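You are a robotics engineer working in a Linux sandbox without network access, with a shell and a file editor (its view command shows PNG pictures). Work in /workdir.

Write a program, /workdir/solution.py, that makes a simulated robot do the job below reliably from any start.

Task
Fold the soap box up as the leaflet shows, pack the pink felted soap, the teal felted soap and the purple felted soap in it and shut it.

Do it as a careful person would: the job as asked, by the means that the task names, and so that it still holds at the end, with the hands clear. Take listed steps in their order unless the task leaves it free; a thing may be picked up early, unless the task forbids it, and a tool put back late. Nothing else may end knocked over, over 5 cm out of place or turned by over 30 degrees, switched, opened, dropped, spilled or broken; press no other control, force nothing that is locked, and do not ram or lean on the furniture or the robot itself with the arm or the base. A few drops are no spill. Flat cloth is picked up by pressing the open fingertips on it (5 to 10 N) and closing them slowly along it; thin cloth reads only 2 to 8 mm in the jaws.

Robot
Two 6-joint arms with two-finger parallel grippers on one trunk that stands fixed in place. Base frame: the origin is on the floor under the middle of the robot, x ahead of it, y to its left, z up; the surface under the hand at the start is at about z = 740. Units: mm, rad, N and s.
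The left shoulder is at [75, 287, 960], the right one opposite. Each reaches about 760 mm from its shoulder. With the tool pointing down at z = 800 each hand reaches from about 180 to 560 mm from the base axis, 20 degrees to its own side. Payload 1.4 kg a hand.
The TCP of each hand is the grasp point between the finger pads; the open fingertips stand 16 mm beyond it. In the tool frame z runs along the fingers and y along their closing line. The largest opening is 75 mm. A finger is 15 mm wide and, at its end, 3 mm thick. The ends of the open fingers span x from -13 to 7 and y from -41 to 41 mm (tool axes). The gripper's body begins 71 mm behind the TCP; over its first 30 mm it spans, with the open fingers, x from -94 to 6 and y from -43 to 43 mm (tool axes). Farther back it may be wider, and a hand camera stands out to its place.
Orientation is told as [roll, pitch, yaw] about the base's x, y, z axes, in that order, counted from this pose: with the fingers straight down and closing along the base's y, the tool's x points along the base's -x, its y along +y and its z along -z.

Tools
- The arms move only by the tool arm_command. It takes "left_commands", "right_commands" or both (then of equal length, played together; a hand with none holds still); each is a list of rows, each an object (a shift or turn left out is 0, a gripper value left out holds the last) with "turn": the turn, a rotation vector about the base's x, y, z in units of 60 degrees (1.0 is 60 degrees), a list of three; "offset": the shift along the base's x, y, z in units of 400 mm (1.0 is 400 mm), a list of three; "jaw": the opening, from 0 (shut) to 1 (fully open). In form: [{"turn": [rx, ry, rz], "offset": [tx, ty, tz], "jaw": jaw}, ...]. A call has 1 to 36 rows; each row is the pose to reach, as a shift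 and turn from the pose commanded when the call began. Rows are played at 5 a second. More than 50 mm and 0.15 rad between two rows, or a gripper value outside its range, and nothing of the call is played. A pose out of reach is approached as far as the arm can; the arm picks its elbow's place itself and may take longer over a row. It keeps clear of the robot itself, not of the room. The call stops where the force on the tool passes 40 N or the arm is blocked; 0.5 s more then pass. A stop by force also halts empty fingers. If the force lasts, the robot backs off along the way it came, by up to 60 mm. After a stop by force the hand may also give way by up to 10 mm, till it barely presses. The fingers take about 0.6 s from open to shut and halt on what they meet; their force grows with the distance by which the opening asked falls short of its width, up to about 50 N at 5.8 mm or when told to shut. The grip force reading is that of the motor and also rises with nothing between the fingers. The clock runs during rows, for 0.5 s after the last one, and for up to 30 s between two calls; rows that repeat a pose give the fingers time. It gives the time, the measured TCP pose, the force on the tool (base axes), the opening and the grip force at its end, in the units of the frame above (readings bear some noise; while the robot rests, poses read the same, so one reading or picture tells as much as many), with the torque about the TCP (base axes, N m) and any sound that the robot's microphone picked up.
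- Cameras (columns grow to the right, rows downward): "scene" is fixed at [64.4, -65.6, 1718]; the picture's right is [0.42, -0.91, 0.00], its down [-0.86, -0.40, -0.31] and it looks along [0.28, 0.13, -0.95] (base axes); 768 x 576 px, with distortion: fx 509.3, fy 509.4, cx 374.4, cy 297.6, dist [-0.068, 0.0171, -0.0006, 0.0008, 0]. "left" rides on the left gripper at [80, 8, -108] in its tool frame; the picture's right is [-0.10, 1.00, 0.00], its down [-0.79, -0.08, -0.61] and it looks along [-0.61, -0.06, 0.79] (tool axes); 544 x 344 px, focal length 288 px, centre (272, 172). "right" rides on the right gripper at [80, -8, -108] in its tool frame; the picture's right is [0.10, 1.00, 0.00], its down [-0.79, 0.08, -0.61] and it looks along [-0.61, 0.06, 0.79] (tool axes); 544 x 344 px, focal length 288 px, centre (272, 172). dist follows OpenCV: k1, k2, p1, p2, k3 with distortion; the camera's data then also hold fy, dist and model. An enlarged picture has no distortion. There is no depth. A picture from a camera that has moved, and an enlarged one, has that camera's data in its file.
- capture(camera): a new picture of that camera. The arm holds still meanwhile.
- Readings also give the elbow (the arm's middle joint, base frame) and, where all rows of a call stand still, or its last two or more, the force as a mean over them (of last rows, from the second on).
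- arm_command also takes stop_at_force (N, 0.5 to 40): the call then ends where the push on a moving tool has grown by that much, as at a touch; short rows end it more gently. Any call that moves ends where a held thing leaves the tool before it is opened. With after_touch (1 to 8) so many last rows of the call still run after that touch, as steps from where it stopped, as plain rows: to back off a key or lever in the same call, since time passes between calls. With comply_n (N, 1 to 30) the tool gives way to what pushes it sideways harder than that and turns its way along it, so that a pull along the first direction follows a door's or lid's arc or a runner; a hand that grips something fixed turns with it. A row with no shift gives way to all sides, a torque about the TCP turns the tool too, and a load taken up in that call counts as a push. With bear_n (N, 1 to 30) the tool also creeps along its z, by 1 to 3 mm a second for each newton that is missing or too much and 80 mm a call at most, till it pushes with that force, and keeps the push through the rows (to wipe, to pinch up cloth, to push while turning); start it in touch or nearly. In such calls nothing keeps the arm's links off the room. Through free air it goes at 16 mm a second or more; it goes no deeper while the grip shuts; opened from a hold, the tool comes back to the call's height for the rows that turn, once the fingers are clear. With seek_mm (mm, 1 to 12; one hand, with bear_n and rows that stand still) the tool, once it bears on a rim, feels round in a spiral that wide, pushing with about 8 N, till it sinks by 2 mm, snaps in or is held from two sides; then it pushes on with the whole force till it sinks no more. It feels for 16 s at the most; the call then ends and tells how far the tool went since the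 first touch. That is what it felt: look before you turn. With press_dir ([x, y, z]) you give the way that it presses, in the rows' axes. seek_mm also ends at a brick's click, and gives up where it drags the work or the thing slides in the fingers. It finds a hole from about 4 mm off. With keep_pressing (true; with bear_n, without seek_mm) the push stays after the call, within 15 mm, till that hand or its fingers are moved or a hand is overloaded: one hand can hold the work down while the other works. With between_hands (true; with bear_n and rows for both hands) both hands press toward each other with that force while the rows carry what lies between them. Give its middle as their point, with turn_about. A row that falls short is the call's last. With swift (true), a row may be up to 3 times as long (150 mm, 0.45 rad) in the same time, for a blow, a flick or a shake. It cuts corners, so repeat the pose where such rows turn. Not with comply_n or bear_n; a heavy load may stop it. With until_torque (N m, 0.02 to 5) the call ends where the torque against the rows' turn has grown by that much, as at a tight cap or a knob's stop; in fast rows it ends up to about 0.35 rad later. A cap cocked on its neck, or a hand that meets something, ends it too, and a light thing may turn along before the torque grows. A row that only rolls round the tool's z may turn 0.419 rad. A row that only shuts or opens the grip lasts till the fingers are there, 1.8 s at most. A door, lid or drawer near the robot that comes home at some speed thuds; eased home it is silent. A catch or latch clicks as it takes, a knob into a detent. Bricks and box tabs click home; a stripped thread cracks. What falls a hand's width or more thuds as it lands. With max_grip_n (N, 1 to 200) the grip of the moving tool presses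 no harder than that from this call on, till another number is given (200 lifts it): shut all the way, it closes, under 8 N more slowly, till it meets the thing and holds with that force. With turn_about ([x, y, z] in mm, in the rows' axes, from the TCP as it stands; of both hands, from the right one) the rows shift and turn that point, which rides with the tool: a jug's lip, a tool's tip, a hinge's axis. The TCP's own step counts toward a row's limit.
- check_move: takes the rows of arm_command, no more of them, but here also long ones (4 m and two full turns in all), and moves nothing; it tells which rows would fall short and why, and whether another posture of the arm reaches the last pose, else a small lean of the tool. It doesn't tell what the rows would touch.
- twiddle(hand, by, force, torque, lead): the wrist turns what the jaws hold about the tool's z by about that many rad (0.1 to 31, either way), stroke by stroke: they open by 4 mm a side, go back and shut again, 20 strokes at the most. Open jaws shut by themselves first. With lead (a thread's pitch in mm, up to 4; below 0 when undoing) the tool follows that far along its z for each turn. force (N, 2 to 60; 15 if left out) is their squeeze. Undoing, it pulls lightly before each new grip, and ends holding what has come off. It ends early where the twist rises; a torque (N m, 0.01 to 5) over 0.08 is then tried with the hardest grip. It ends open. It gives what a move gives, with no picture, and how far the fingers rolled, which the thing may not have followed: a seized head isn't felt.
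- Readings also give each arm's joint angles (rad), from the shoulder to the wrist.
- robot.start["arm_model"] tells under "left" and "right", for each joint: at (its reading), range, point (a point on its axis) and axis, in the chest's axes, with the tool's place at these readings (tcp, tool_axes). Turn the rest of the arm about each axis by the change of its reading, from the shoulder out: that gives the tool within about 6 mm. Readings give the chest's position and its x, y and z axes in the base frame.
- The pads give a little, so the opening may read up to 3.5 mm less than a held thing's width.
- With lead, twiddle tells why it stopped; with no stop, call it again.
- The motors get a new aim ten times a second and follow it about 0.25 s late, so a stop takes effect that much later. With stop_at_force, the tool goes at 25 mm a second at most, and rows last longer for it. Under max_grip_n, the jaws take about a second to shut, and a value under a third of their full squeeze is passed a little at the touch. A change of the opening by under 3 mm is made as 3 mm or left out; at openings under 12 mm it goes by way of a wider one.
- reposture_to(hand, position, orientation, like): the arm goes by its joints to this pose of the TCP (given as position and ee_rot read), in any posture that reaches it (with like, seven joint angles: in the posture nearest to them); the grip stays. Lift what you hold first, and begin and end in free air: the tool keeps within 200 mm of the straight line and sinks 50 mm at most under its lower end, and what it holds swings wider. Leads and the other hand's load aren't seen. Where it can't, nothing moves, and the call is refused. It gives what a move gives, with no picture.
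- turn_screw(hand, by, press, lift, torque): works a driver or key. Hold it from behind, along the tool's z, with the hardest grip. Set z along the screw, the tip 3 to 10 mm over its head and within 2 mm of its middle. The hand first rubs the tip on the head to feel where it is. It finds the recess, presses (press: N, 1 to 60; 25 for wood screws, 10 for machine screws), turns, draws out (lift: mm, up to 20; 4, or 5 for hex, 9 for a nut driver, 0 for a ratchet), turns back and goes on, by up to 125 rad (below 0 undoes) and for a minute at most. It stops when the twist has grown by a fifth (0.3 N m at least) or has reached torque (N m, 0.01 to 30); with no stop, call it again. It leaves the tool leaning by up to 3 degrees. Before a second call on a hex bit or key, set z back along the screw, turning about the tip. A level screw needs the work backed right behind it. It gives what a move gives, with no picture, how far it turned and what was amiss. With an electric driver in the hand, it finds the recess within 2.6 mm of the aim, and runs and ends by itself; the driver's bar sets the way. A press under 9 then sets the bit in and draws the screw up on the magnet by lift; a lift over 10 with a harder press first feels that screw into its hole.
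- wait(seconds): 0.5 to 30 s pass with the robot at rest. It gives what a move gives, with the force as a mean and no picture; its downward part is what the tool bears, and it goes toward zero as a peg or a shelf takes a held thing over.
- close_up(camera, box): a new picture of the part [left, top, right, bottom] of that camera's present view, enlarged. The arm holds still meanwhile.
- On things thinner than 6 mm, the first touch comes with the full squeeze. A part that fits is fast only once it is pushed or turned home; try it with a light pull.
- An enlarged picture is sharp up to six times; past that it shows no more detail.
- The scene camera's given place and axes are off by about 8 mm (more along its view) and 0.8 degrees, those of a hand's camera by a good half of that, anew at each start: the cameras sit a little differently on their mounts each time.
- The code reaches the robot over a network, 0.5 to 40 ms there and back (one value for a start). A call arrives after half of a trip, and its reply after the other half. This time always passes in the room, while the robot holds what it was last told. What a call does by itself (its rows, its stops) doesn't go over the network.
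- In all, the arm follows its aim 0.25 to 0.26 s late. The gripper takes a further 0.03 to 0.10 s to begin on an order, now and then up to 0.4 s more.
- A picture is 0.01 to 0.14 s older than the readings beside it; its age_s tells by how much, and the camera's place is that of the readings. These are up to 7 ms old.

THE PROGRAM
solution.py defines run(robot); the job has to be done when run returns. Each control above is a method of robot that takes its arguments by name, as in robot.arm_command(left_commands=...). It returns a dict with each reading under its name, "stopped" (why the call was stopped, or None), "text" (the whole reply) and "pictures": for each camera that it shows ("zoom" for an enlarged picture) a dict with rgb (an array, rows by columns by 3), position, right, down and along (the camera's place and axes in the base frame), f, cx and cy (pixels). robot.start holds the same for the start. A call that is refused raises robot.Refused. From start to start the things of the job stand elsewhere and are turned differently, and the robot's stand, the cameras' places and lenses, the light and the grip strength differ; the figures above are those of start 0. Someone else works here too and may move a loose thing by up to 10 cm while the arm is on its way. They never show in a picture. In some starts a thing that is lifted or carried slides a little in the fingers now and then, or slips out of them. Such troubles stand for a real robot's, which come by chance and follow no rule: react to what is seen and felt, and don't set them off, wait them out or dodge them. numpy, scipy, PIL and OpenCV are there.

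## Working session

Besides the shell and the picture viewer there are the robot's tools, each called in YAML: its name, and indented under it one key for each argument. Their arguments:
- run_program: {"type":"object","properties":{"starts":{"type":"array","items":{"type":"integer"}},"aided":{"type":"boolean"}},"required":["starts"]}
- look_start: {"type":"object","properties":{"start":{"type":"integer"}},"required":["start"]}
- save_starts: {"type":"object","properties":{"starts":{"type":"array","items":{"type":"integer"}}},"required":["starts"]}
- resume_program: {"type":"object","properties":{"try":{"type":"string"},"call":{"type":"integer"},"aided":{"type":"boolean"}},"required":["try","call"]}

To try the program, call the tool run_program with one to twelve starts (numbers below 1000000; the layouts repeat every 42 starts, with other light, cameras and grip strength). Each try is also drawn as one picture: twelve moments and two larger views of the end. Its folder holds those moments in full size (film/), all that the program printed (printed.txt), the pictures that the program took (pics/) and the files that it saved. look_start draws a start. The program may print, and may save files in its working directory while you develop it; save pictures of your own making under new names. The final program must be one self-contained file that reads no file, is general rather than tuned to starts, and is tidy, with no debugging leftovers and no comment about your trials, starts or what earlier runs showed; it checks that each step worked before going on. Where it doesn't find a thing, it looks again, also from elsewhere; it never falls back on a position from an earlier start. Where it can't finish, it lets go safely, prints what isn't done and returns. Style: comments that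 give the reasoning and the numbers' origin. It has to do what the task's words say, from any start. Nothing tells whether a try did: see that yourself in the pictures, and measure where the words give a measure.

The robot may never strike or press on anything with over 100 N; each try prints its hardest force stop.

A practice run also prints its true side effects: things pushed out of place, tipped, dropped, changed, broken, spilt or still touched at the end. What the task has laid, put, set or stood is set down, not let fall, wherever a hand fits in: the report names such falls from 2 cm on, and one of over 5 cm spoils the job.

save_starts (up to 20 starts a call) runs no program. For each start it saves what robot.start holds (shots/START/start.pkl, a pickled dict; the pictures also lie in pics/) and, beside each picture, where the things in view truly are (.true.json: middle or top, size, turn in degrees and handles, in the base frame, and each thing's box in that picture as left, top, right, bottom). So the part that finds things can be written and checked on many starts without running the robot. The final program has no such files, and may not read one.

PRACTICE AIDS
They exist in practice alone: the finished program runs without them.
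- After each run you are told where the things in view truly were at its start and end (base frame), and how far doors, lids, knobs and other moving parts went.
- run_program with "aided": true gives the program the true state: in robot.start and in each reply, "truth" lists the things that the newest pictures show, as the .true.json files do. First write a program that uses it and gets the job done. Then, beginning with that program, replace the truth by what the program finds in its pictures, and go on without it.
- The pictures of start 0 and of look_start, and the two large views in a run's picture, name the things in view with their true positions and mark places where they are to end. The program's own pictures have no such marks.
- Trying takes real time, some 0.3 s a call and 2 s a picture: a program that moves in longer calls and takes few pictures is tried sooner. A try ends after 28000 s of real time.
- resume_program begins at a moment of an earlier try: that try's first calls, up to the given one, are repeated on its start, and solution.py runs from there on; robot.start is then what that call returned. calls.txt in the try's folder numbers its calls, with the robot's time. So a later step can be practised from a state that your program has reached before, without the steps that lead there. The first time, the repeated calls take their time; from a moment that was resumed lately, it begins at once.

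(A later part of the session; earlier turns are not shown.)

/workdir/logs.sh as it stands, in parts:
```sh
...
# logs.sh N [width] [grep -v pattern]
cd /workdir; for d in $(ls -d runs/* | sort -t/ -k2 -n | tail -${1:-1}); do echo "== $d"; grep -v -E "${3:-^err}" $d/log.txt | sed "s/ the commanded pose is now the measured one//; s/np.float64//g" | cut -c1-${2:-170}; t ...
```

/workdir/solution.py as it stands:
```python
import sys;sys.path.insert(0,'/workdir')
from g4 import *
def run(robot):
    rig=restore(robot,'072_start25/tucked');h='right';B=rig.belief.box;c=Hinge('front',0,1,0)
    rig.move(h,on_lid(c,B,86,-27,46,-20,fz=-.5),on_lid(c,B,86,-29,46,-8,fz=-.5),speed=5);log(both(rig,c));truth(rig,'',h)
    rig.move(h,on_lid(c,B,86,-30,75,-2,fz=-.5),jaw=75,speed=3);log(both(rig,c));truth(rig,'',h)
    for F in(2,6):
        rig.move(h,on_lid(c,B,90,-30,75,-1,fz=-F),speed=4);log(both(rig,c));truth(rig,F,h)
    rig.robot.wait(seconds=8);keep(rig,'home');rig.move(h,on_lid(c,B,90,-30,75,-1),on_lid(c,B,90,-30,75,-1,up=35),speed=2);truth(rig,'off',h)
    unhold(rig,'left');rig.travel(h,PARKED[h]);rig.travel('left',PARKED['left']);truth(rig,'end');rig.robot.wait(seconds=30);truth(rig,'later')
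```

View /workdir/start0/pics/000_scene.png

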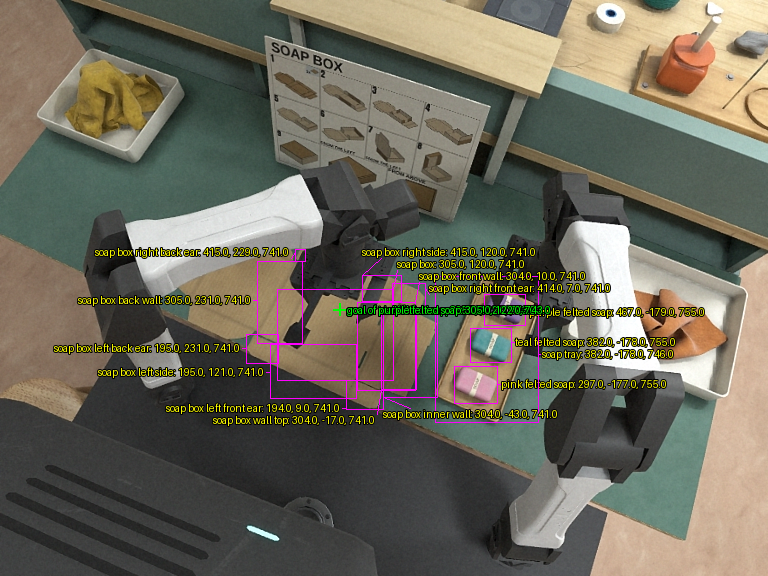

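```bash
cd /workdir && for r in 050 051 052 053; do echo "#### $r"; cat runs/${r}_start25/solution.py | cut -c1-330; done; echo; cut -c1-200 runs/052_start25/log.txt | head -40
```

```text
#### 050
import sys;sys.path.insert(0,'/workdir')
from f2 import *
def run(robot):
    rig=restore(robot,'041_start25/cal');leaflet25(rig)
    for n in('near','far'): fold(rig,n,(0,-20,20));keep(rig,n)
    for n in('near front ear','far front ear','near back ear','far back ear'): ear(rig,n);keep(rig,n.replace(' ','_'))
#### 051
import sys;sys.path.insert(0,'/workdir')
from f2 import *
def run(robot):
    rig=restore(robot,'042_start25/near_back_ear');front(rig)
#### 052
import sys;sys.path.insert(0,'/workdir')
from f2 import *
def run(robot):
    rig=restore(robot,'051_start25/clamped');B=rig.belief.box;g='left';h='right'
    rig.belief.angles.update(front=90,top=52,inner=122)
    c=Hinge('front',0,-1,24)
    unhold(rig,g);truth(rig,'unheld',h)
    tilt,away,az=33,60,150
    Rm=B.R@aim(-EZ*cos(tilt)-vec(cos(away),sin(away),0)*sin(tilt),vec(cos(az),sin(az),0))
    P=Pose(B.world([66,-82,54]),Rm,vec(0,0,TIP))
    rig.move(g,P.shifted(EZ*25+B.R[:,1]*50),P.shifted(EZ*10),speed=15);rig.settle(g);rig.look(g);truth(rig,'above',h);keep(rig,'above')
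    for F in (2,8,14,20,26,32):
        ok=rig.move(g,P.pushing(-EZ*F),speed=4);log(F,ok,B.local(rig.pose(g).x),rig.push(g,P.at)@B.R,where(rig,h,c,1));truth(rig,'',h)
        if not ok: break
    rig.look(g)
    p=rig.pose(g);rig.move(g,p,p.shifted(EZ*25-p.R[:,2]*40),speed=15);truth(rig,'off',h)
    p=rig.pose(h);rig.move(h,p);rig.grip(h,30);rig.move(h,p.shifted(-p.R[:,2]*60),speed=20);truth(rig,'free',h);truth(rig,'','scene')
#### 053
import sys;sys.path.insert(0,'/workdir')
from f2 import *
def run(robot):
    rig=restore(robot,'052_start25/above');B=rig.belief.box;g='left';h='right'
    c=Hinge('front',0,-1,24);P=rig.goal[g].shifted(-EZ*10)
    for F in (2,20):
        ok=rig.move(g,P.pushing(-EZ*F),speed=4);log(F,ok,B.local(rig.pose(g).x),rig.push(g,P.at)@B.R,where(rig,h,c,1));truth(rig,'',h)
    keep(rig,'pressed')
    for w in (7,4):
        rig.grip(h,w);log(w,where(rig,h,c,1),rig.reading[h+'_gripper_force']);truth(rig,'',h)
    for F in (26,32):
        ok=rig.move(g,P.pushing(-EZ*F),speed=4);log(F,ok,B.local(rig.pose(g).x),rig.push(g,P.at)@B.R,where(rig,h,c,1));truth(rig,'',h)
    rig.grip(h,11);log(where(rig,h,c,1),rig.reading[h+'_gripper_force']);truth(rig,'',h)
    rig.look(g)
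    p=rig.pose(g);rig.move(g,p,p.shifted(EZ*25-p.R[:,2]*40),speed=15);truth(rig,'off',h)
    p=rig.pose(h);rig.move(h,p);rig.grip(h,30);truth(rig,'free',h);truth(rig,'','scene')

373 unheld (381 195 -7) front=90.5 top=54.2 inner=121.1 far=87.7 FFE=89.9 FBE=-3.4 near=87.7 NFE=89.9 NBE=74.5
  TEXT 374 ['the right forearm leant on something, up to 11 N']
380 above (393 192 -9) top=57.2 inner=119.9
KEEP above call 380
2 True [ 63.9 -84.1  52.6] [ 0.3  0.7 -1.4] [-0.8  6.9 10.7]
382  (393 192 -9) 
8 True [ 64.8 -83.8  52.2] [ 0.2  0.7 -7.4] [-1.   6.9 10.7]
384  (393 192 -9) 
14 True [ 65.  -84.1  53.4] [  0.2   0.7 -13.7] [-1.   6.9 10.7]
386  (393 192 -9) top=59.5 inner=117.8
20 True [ 65.1 -84.2  53.4] [  0.2   0.7 -19.7] [-1.4  6.4 10.7]
388  (393 192 -9) top=69.5 inner=108.6
26 True [ 64.2 -84.4  53.4] [  0.2   0.8 -25.6] [-1.6  6.4 10.7]
390  (393 192 -9) front=89.8
32 True [ 62.6 -85.   51. ] [  0.3   1.2 -30.9] [-1.6  6.4 10.7]
392  (393 192 -9) 
395 off (393 192 -9) top=68.4 inner=109.5
399 free (361 182 -9 tilt 6) front=87.3 top=51.9 inner=98.5 back=-0.8
400  (361 182 -9 tilt 6) 
```

```bash
cd /workdir && for r in 058 059 063 064 068 070 072; do echo "#### $r"; cat runs/${r}_start25/solution.py | cut -c1-330; done; cut -c1-160 runs/072_start25/log.txt | head -30
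```

```text
#### 058
import sys;sys.path.insert(0,'/workdir')
from g2 import *
def run(robot):
    rig=restore(robot,'056_start25/prised');box=rig.belief.box
    for n,u in(('far',-1),('near',1)):
        twist(rig,n+' back ear',160,'left',pressers(box,[(0,-25),(30*u,-25),(50*u,-25)],(25,35),(240,270,300)))
    see(rig,['scene']);keep(rig,'ears')
    if min(rig.belief.angles[n+' back ear'] for n in('far','near'))<85: return
    back_up(rig);keep(rig,'laid')
#### 059
import sys;sys.path.insert(0,'/workdir')
from g2 import *
def run(robot):
    rig=restore(robot,'058_start25/laid')
    flat(rig,'flap',(0,),170);keep(rig,'flap')
    for n in('near wing','far wing'): crease(rig,n,(215,200,230));keep(rig,n[:3])
#### 063
import sys;sys.path.insert(0,'/workdir')
from g3 import *
def run(robot):
    rig=restore(robot,'060_start25/packed')
    for n in('near wing','far wing'): flat(rig,n,(215,200,230),172)
    flat(rig,'flap',(0,),184);keep(rig,'flat');a=rig.belief.angles
    if a['back']*210+a['lid']*163>12*57: shut(rig)
#### 064
import sys;sys.path.insert(0,'/workdir')
from g3 import *
def run(robot):
    rig=restore(robot,'063_start25/flat')
    reraise(rig);unhold(rig,'right');rig.travel('right',PARKED['right']);see(rig,['scene'],tag='raised');keep(rig,'raised');a=rig.belief.angles
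    if a['back']*210+a['lid']*163>12*57: shut(rig)
#### 068
import sys;sys.path.insert(0,'/workdir')
from g4 import *
def run(robot):
    rig=restore(robot,'063_start25/flat')
    reraise2(rig);unhold(rig,'right');rig.travel('right',PARKED['right']);see(rig,['scene'],tag='raised');keep(rig,'raised');a=rig.belief.angles
    if a['back']*210+a['lid']*163>12*57: bring(rig);tuck(rig)
#### 070
import sys;sys.path.insert(0,'/workdir')
from g4 import *
def run(robot):
    rig=restore(robot,'063_start25/flat')
    reraise2(rig,28,64);unhold(rig,'right');rig.travel('right',PARKED['right']);see(rig,['scene'],tag='raised');keep(rig,'raised');a=rig.belief.angles
    if a['back']*210+a['lid']*163>12*57: bring(rig);tuck(rig);tuck2(rig)
#### 072
import sys;sys.path.insert(0,'/workdir')
from g4 import *
def run(robot):
    rig=restore(robot,'070_start25/ready');tuck4(rig)
([array([-24.1,  96.4]), array([-91.6,  64.4])], 74.7)
924  (384 189 -14) front=89.4 top=88.4 back=87.8 lid=70.0 flap=63.3 far=89.1 FW=90.0 near=89.1 NW=91.0
67 0.5 [ -1.8 133.9] [-41.6 109.4]
67 0.0 [ -2.1 133.7] [-42.  109.2]
67 0.0 [ -2.1 133.7] [-42.  109.2]
67 0.0 [ -2.3 133.7] [-42.2 109.3]
929  (386 188 -13) inner=90.7 back=82.6 lid=56.7 flap=98.5
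74 0.0 [  0.  124.6] [-39.4  99.8]
74 0.0 [  0.  124.6] [-39.4  99.8]
74 0.0 [  0.  124.6] [-39.4  99.8]
74 0.0 [  0.  124.6] [-39.4  99.8]
934  (386 187 -12) back=81.7 lid=60.2 flap=107.9
  TEXT 935 ['stopped in row 3 (right hand): the held thing left the tool; the commanded pose is now the measured one']
79 0.0 [  5.3 114.1] [-32.9  89.1]
79 0.0 [  1.1 108.4] [-37.9  83.6]
  TEXT 939 ['stopped in row 1 (right hand): the held thing left the tool; the commanded pose is now the measured one']
79 0.0 [-15.8  84.6] [-56.1  63.3]
79 0.0 [-18.4  79.5] [-59.3  58.8]
943  (387 187 -12) back=90.4 lid=74.2 flap=124.7
84 0.0 [-19.3  69.9] [-60.4  49.6]
945  (387 187 -12) back=88.8 lid=80.9
KEEP tucked call 945
```

```bash
cd /workdir && cut -c1-190 runs/051_start25/log.txt | sed 's/ the commanded pose is now the measured one//; s/np.float64//g' | head -70; echo; cut -c1-170 runs/070_start25/log.txt | sed 's/np.float64//g; s/array//g' | head -40
```

```text
team 4 87 9.2 -1 15 [  0.  -86.5   0. ] [30.  35.   1.5] [ 0.2 -0.4 -0.9] [-1.   0.  -0.3]
choose top left [   0.  -133.5    0. ] -1 20 24.3
265 pr (382 190 -7) far=75.7 FFE=72.2 FBE=-3.4 near=73.9 NFE=71.3 NBE=74.8
   seen [390.3 186.6] -6.9 {} [569. 879.]
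 near [  1.4   5.8 -55.5   3.6  56.9   0.3]
 pressed [  2.7   6.6 -54.2   4.8  56.9   0.1]
 clamp 50.5 [ -0.5   6.6 -53.2   5.   52.8  10.2]
 rolled [  3.    7.5 -38.9  36.5  51.    0.6]
284 pr (382 190 -7) top=10.3
   seen [389.5 187.1] -7.2 {} [581. 875.]
 near [  0.8   6.3 -54.9   4.   55.8   0.2]
 pressed [  2.6   6.6 -53.2   4.7  55.8   0.1]
 clamp 49.7 [ -1.2   6.8 -52.1   5.2  50.9   6.2]
 rolled [  2.2   7.5 -38.4  35.6  49.4   0.1]
303 pr (380 192 -8) top=17.9 inner=1.3
   seen [388.1 189.1] -7.5 {} [578. 874.]
 near [  1.4   6.6 -52.1   4.4  53.5   0.2]
 pressed [  2.5   6.6 -50.9   4.7  53.5   0. ]
 clamp 48.0 [ -0.6   6.6 -50.    4.9  49.4  10.7]
 rolled [  2.4   7.7 -36.4  34.6  47.2   0.1]
322 pr (380 195 -8) front=0.9 top=24.2
   seen [388.2 191.9] -7.5 {} [578. 874.]
KEEP prised call 322
326  (380 195 -8) 
   seen [386.7 194.8] -7.5 {} [716. 949.]
 pinch [ -8.1  31.7 -10.   31.4   1.9  57. ]
337  (380 195 -7) front=-0.1 top=46.1 inner=34.7
339  (380 195 -7) front=42.3 top=30.1 inner=16.9
 top [-13.7  78.7   1.9]
342  (380 195 -7) front=72.9 top=15.2 inner=4.0 FFE=84.2 NFE=83.8
347 lifted (380 195 -7) front=39.8 top=25.2 inner=15.7 FFE=72.3 NFE=71.5
   seen [386.  195.4] -7.1 {} [536. 951.]
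KEEP lifted call 347
351  (380 195 -7) front=90.9 top=31.5 inner=18.9 FFE=98.1 near=74.8 NFE=99.0
 roll 30 45 45 [ 1.5 34.2 45.8] [-0.   4.5 -2.1] 0.4
353  (380 195 -7) front=93.9 top=37.0 inner=23.2 FFE=106.0 near=76.2 NFE=106.0
 roll 30 30 42 [ 2.7 39.9 43.4] [  1.    6.9 -10.2] 2.8
357  (381 195 -7) top=43.0 inner=30.8 far=78.1 FFE=111.5 near=77.9 NFE=112.0
 roll 30 15 39 [ 1.4 45.1 40. ] [  1.3   7.9 -23.1] 0.0
361  (381 195 -7) front=92.8 top=49.8 inner=40.4 far=83.2 FFE=114.7 near=83.2 NFE=115.2
 roll 29 5 35 [ 2.2 51.5 36.6] [  1.6   7.8 -24.8] 10.6
363  (381 195 -7) front=92.1 top=46.8 inner=47.6 far=84.1 FFE=113.8 near=84.2 NFE=114.3
 roll 25 0 28 [ 1.4 52.3 33.1] [  1.8   7.7 -25.9] 26.9
365  (381 195 -7) top=26.5 inner=75.8 far=84.9 FFE=110.0 near=85.0 NFE=110.5
 roll 21 0 20 [ 0.5 52.9 26.8] [  2.1   8.2 -27.1] 40.4
367  (381 195 -7) front=91.3 top=3.9 inner=102.9 FFE=104.8 NFE=105.2
 roll 20 0 13 [ 1.7  7.7 14.1] [ -0.3   1.6 -14.7] 11.0
369  (381 195 -7) front=90.5 top=49.4 inner=122.3 far=87.6 FFE=89.9 near=87.6 NFE=89.9
 roll 20 0 10 [ 1.1  6.6 11.8] [-0.4  1.4 -9.9] 21.3
371  (381 195 -7) top=52.6
KEEP clamped call 371
 shut [1.1 7.  8.5] 39.2
373  (381 195 -7) top=57.5
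379 rolled (380 195 -7) front=59.6 top=32.1 inner=77.6 far=84.6 FFE=84.7 near=85.3 NFE=85.1
   seen [386.4 197. ] -7.2 {} [ 658. 1020.]
KEEP rolled call 379

team 2 79 12.1 1 0 [ 0.  86.5  0. ] [ 15.  -30.   24.5] [ 0.3  0.5 -0.8] [ 0.9 -0.5  0. ]
866  (383 188 -13) top=88.5 lid=2.1 flap=103.3 far=89.1 FBE=91.7 FW=90.0 near=89.1 NBE=94.2 NW=91.0
   seen [386.3 191.6] -13.0 {} [ 996. 1161.]
 pinch 2.1
882  (383 188 -13) front=89.4 inner=90.7 flap=100.9 NFE=89.6
886 raised (384 189 -14) back=65.7 lid=10.6 flap=23.4
888  (384 189 -14) lid=11.9 flap=61.9
892 let go (384 190 -14) back=10.5 lid=4.5 flap=63.3
895 raised (384 190 -14) 
   seen [390.8 194.4] -13.5 {} [677. 850.]
KEEP raised call 895
901 125 (384 189 -14) back=90.6 lid=32.8
903 160 (384 189 -14) lid=69.5
904  (384 189 -14) 
   seen [384.8 186.2] -13.3 {} [549. 712.]
KEEP brought call 904
1 0 21.7 31.8
1 12 33.5 31.0
1 -12 6.4 33.1
1 24 44.7 31.3
-1 12 48.4 30.8
-1 24 44.0 31.0
tuck 15.0 1 0
909  (384 189 -14) 
   seen [387.3 189.8] -13.3 {} [ 613. 1004.]
([([-31.3,  78.9]), ([-105.2,   67.8])], 74.7)
915 A on (384 189 -14) lid=75.6 FFE=89.6
stop [ 4.  92.7  0.9] ([([-31.6,  79.4]), ([-105.5,   68.3])], 74.7)
922 stop (384 189 -14) 
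KEEP ready call 922
72 60 0.3 ([([-29.7,  74.2]), ([-88.1,  60.6])], 60.0)
924  (384 189 -14) back=88.2 lid=80.3 flap=65.4
72 46 0.8 ([([-30.1,  79.4]), ([-74.6,  69.2])], 45.6)
926  (385 191 -14) back=86.0 flap=80.9 FBE=89.3 NBE=89.3
77 45 0.8 ([([-29.5,  79.8]), ([-74.1,  69.4])], 45.8)
928  (385 191 -14) 
80 45 0.8 ([([-29.6,  79.3]), ([-74.2,  69. ])], 45.8)
930  (385 191 -14) 
KEEP tucked call 930
([([-23.5,  62.6]), ([-98.2,  58.1])], 74.8)
```

```bash
cd /workdir && cut -c1-170 runs/058_start25/log.txt | sed 's/ the commanded pose is now the measured one//; s/np.float64//g' | head -40; echo; cut -c1-150 runs/063_start25/log.txt | sed 's/np.float64//g; s/array//g' | head -32; cat lay.py
```

```text
team 1 80 -4.4 -1 0 [114.  123.2   1.4] [-50.  -25.    1.5] [ 0.   0.6 -0.8] [ 0.4 -0.7 -0.5]
467  (395 187 -10) front=89.4 top=88.8 inner=90.3 flap=30.4 far=89.2 FFE=89.6 FBE=67.1 near=89.2 NBE=74.3
   seen [400.1 189.7] -9.4 {} [ 853. 1066.]
 pinch 2.1
479  (395 187 -10) NFE=89.6
 turned True [-2.1 -0.6 -0.5] [ 0.1 -0.1 -2.6] 2.1
482  (395 187 -10) FBE=156.5
486 done (395 187 -10) FBE=92.2
team 1 66 -3.8 -1 0 [-114.   123.2    1.4] [ 28.  -22.6   1.5] [ 0.   0.4 -0.9] [-1.  0. -0.]
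492  (395 187 -10) 
   seen [400.2 189.7] -9.4 {} [1015. 1306.]
 pinch 1.9
508  (396 187 -9) 
 turned True [ 2.2 -2.8  0.8] [-0.2 -0.5  0. ] 1.9
511  (396 187 -9) NBE=160.2
515 done (396 187 -9) NBE=94.6
518  (396 187 -9) 
   seen [400.6 190. ] -9.3 {} [606. 795.]
KEEP ears call 518
team 2 60 -4.8 1 0 [ 0.  86.5  0. ] [-30.  -15.    1.5] [ 0.   0.5 -0.9] [ 1. -0.  0.]
522  (396 187 -9) 
   seen [399.3 193.1] -9.3 {} [845. 968.]
 pinch [ 0.8  9.  -1.2  8.7  2.1 56.8]
539  (394 187 -10) flap=80.7 NW=1.5
541  (394 187 -10) back=40.6 lid=13.9 flap=41.6
 top [ 61.8 209.3   1.9]
544  (393 187 -10) back=90.6 lid=18.9 flap=-3.9
KEEP up call 544
546 down (393 187 -10 tilt 1) back=-0.0 lid=0.3 flap=88.4
549 rolled (393 187 -10 tilt 1) flap=128.9
560 laid (393 187 -10) lid=2.2 flap=74.3
   seen [396.8 191.2] -9.8 {} [834. 966.]
KEEP laid call 560

choose near wing left [-82. 200.   0.] 1 -20 22.9
792  (384 189 -13) top=88.5 back=3.8 lid=2.8 flap=94.0 far=89.1 FBE=91.7 FW=77.1 near=89.1 NFE=89.6 NBE=94.2 NW=77.1
   seen [386.8 194.6] -13.1 {} [776. 935.]
 X 46.5
 pressed [ 45.5   4.1 -28.8   9.   74.4   0.1]
 rolled [ 46.1   6.5 -15.9  45.9  73.5   0.1]
 closed [42.7  7.  17.6 23.2 29.8  0.1]
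802  (384 189 -14) inner=90.6 back=-0.0 lid=0.0 NW=132.4
 flat [43.4  5.4 13.7 10.5 30.1  0.1]
805  (384 189 -14) NW=152.9
814 flat (384 189 -14) lid=2.2 NW=91.0
   seen [387.7 196.1] -13.5 {} [ 869. 1061.]
choose far wing left [ 82. 200.   0.] 1 0 23.6
817  (384 189 -14) 
   seen [390.2 193.1] -13.5 {} [1019. 1479.]
 X 46.5
 pressed [ 43.5   3.4 -30.7   9.6  74.5   0.1]
 rolled [ 43.8   4.5 -18.2  44.   73.6   0.1]
 closed [41.9  5.6 17.1 21.5 29.5  0. ]
826  (383 189 -13) lid=0.0 FW=131.0
 flat [41.5  3.4 12.   8.2 29.8  0.1]
829  (383 189 -13) FW=151.1
838 flat (383 188 -13) lid=2.1 FW=90.0
   seen [388.8 192.6] -13.0 {} [1089. 1541.]
choose flap left [  0. 297.   0.] 1 -20 29.4
841  (383 188 -13) 
   seen [389.2 193.4] -13.0 {} [1013. 1088.]
 X 45.0
 pressed [ 42.5   6.1 -31.8  11.8  74.5   0.1]
 rolled [ 46.2   8.  -16.4  46.6  73.6   0.3]
 closed [44.8  6.6 20.3 21.7 28.8  0. ]
851  (383 188 -13) lid=-0.0 flap=136.3
import json,glob,numpy as np
def truth(s):
    T={}
    for f in glob.glob(f'/workdir/shots/{s}/pics/*.true.json'):
        d=json.load(open(f))
        for t in (d if isinstance(d,list) else d.get('things',d)): T[t['name']]=t
    return T
if __name__=='__main__':
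  names=set()
  for s in range(42):
    T=truth(s);names|=set(T)
    g=lambda n:(T[n]['centre'][:2],T[n].get('yaw')) if n in T else None
    f=lambda x:'   ?          ' if x is None else '%4d %4d %4d'%(*x[0],x[1])
    print(s,'|',f(g('soap box')),'|',f(g('soap tray')),'|',[ (k,f(g(k))) for k in T if 'soap' not in k])
  print(names)
```

```bash
cd /workdir && grep -l -i "drag" *.py runs/*/solution.py | head; grep -n -i -A14 "def drag" *.py runs/*/solution.py | cut -c1-260 | head -40; python3 lay.py | cut -c1-60 | head -43
```

```text
0 |  305  120    0 |  382 -178  -91 | []
1 |  519  224   12 |  492 -188 -173 | []
2 |  417  170   13 |  349 -188  177 | []
3 |  380  135   21 |  308 -279   13 | []
4 |  302   13  -21 |  386 -264  -83 | []
5 |  396  147  -29 |    ?           | []
6 |  403  215   20 |  431 -108  -68 | []
7 |  487  129   32 |    ?           | []
8 |  384   -4   -4 |    ?           | []
9 |  351  162   -2 |  448 -131 -104 | []
10 |  384  286   -6 |  361  -46  -82 | []
11 |  545   94   29 |  492 -277   11 | []
12 |  430   87    3 |  365 -247    0 | []
13 |  420  207    7 |    ?           | []
14 |  487   94  -12 |  398 -317    6 | []
15 |  345  225  -24 |    ?           | []
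16 |  538  225   16 |    ?           | [('napkin basket', ' 
17 |  477  161    7 |  594 -145   87 | []
18 |  376  223    6 |    ?           | [('leaflet', ' 601  2
19 |  413  176   -7 |  411 -172  161 | []
20 |  387   31   33 |  335 -252  -95 | []
21 |  307  229   -4 |  314 -170 -172 | []
22 |  472  132   21 |  409 -266  161 | []
23 |  373   82   27 |  273 -284  174 | []
24 |  389  152   15 |  265 -165  159 | [('leaflet', ' 600  2
25 |  388  188   -5 |    ?           | []
26 |  326  199  -13 |    ?           | []
27 |  475   64   13 |    ?           | []
28 |  393   34    3 |    ?           | []
29 |  406   71    9 |    ?           | []
30 |  346   91    2 |  343 -200  -97 | []
31 |  363  178  -10 |    ?           | [('napkin basket', ' 
32 |  350  131    1 |  398 -144   86 | [('napkin basket', ' 
33 |  429   10  -19 |    ?           | []
34 |  384  141    9 |  330 -239 -165 | []
35 |  421   87   14 |  351 -204   60 | []
36 |  423  169   26 |  405 -201  172 | []
37 |  422  200    9 |    ?           | [('leaflet', ' 650  2
38 |  407  160   40 |  385 -136 -100 | []
39 |  448  188    7 |  469 -126  -99 | []
40 |  418  165   11 |    ?           | []
41 |  467  166    2 |  542 -155  -85 | []
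{'soap box right side', 'soap box left lid wing', 'leaflet',
```

```bash
cd /workdir && grep -l -E "0\.4|\.4\b" e1[4-9].py e2*.py f1.py runs/0[23]*/solution.py 2>/dev/null | head; for f in e20.py e21.py; do echo "## $f"; cut -c1-300 $f; done
```

```text
e18.py
e20.py
e22.py
f1.py
runs/029_start25/solution.py
runs/033_start25/solution.py
runs/036_start25/solution.py
runs/038_start25/solution.py
## e20.py
import sys,time;sys.path.insert(0,'/workdir')
from dev import *
def slide(rig,h,x,R,d,F=12,at=(0,0,TIP),tag=''):
    P=Pose(x,R,at);rig.travel(h,P.shifted(EZ*25));rig.move(h,P.shifted(EZ*5));rig.settle(h);rig.move(h,P.pushing([0,0,-3]),P.pushing([0,0,-F]),speed=5)
    p0=rig.pose(h,at).x;truth(rig,tag,h)
    for L in(15,30,45):
        ok=rig.move(h,P.shifted(d*L,d*F*.4-EZ*F),speed=3);q=rig.joints(h);p=rig.pose(h,at)
        tau=(rig.aimed[h]-q)*STIFFNESS;f=np.linalg.lstsq(jacobian(h,q,p.x)[:3].T/1000/STIFFNESS[:,None],tau/STIFFNESS,rcond=None)[0]
        log('  L',L,p.x-p0,'F',f,round(np.hypot(*f[:2])/-f[2],2),rig.reading[h+'_contact_force'])
        if not ok: break
    truth(rig,'',h);p=rig.pose(h,at);rig.move(h,Pose(p.x,R,at),Pose(p.x+EZ*30,R,at));truth(rig,'',h);T=rig.robot.T['soap box'];rig.belief.put(Box(T['centre'][:2],T['yaw']))
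def run(robot):
    rig=restore(robot,'019_start25/cal');h='left';B=lambda:rig.belief.box
    R=turn(EZ,-90)@DOWN
    slide(rig,h,B().world([0,0,2]),R,EX,tag='card +x')
    slide(rig,h,B().world([0,0,2]),R,-EX,tag='card -x')
    slide(rig,h,B().world([0,0,2]),R,EY,tag='card +y')
    slide(rig,h,B().world([0,0,2]),turn(EX,-25)@R,-EY,at=(0,0,TIP),tag='card lean -y')
    rig.grip(h,0,rows=5)
    slide(rig,h,B().world([0,0,2]),turn(EY,-30)@R,-EX,tag='closed tilt -x')
    slide(rig,h,vec(420,-50,739.5),DOWN,-EY,tag='table')
    a=rig.read_joints(h);rig.resume();log(np.degrees(rig.read_joints(h)-a),rig.reading['text'][:300])
## e21.py
import sys,time;sys.path.insert(0,'/workdir')
from dev import *
def run(robot):
    rig=restore(robot,'019_start25/cal');h='left';B=lambda:rig.belief.box;D=[]
    def shot(tag,P):
        v=rig.look(h);D.append((tag,v,P,rig.aimed[h].copy()+rig.lead[h],rig.robot.new.get('soap box')))
    for yaw,uv in((-90,(0,20)),(0,(30,-30))):
        R=turn(EZ,yaw)@DOWN;P=Pose(B().world([*uv,2]),R)
        rig.travel(h,P.shifted(EZ*60));see(rig,[h]);rig.move(h,P.shifted(EZ*6));rig.settle(h);shot('air',P)
        for F in([0,0,-3],[0,0,-8],[0,0,-14],[0,0,-20],[2,0,-20],[4,0,-20],[6,0,-20],[0,0,-20],[-3,0,-20],[-6,0,-20],[0,0,-20],[0,3,-20],[0,6,-20],[0,0,-20],[0,-3,-20],[0,-6,-20],[0,0,-20],[0,0,-8]):
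            rig.move(h,P.pushing(F),speed=5);shot(str(F),P.pushing(F))
        rig.move(h,P,P.shifted(EZ*6));shot('air',P);rig.move(h,P.shifted(EZ*40))
    pickle.dump((D,rig.belief),open('load.pkl','wb'))
```

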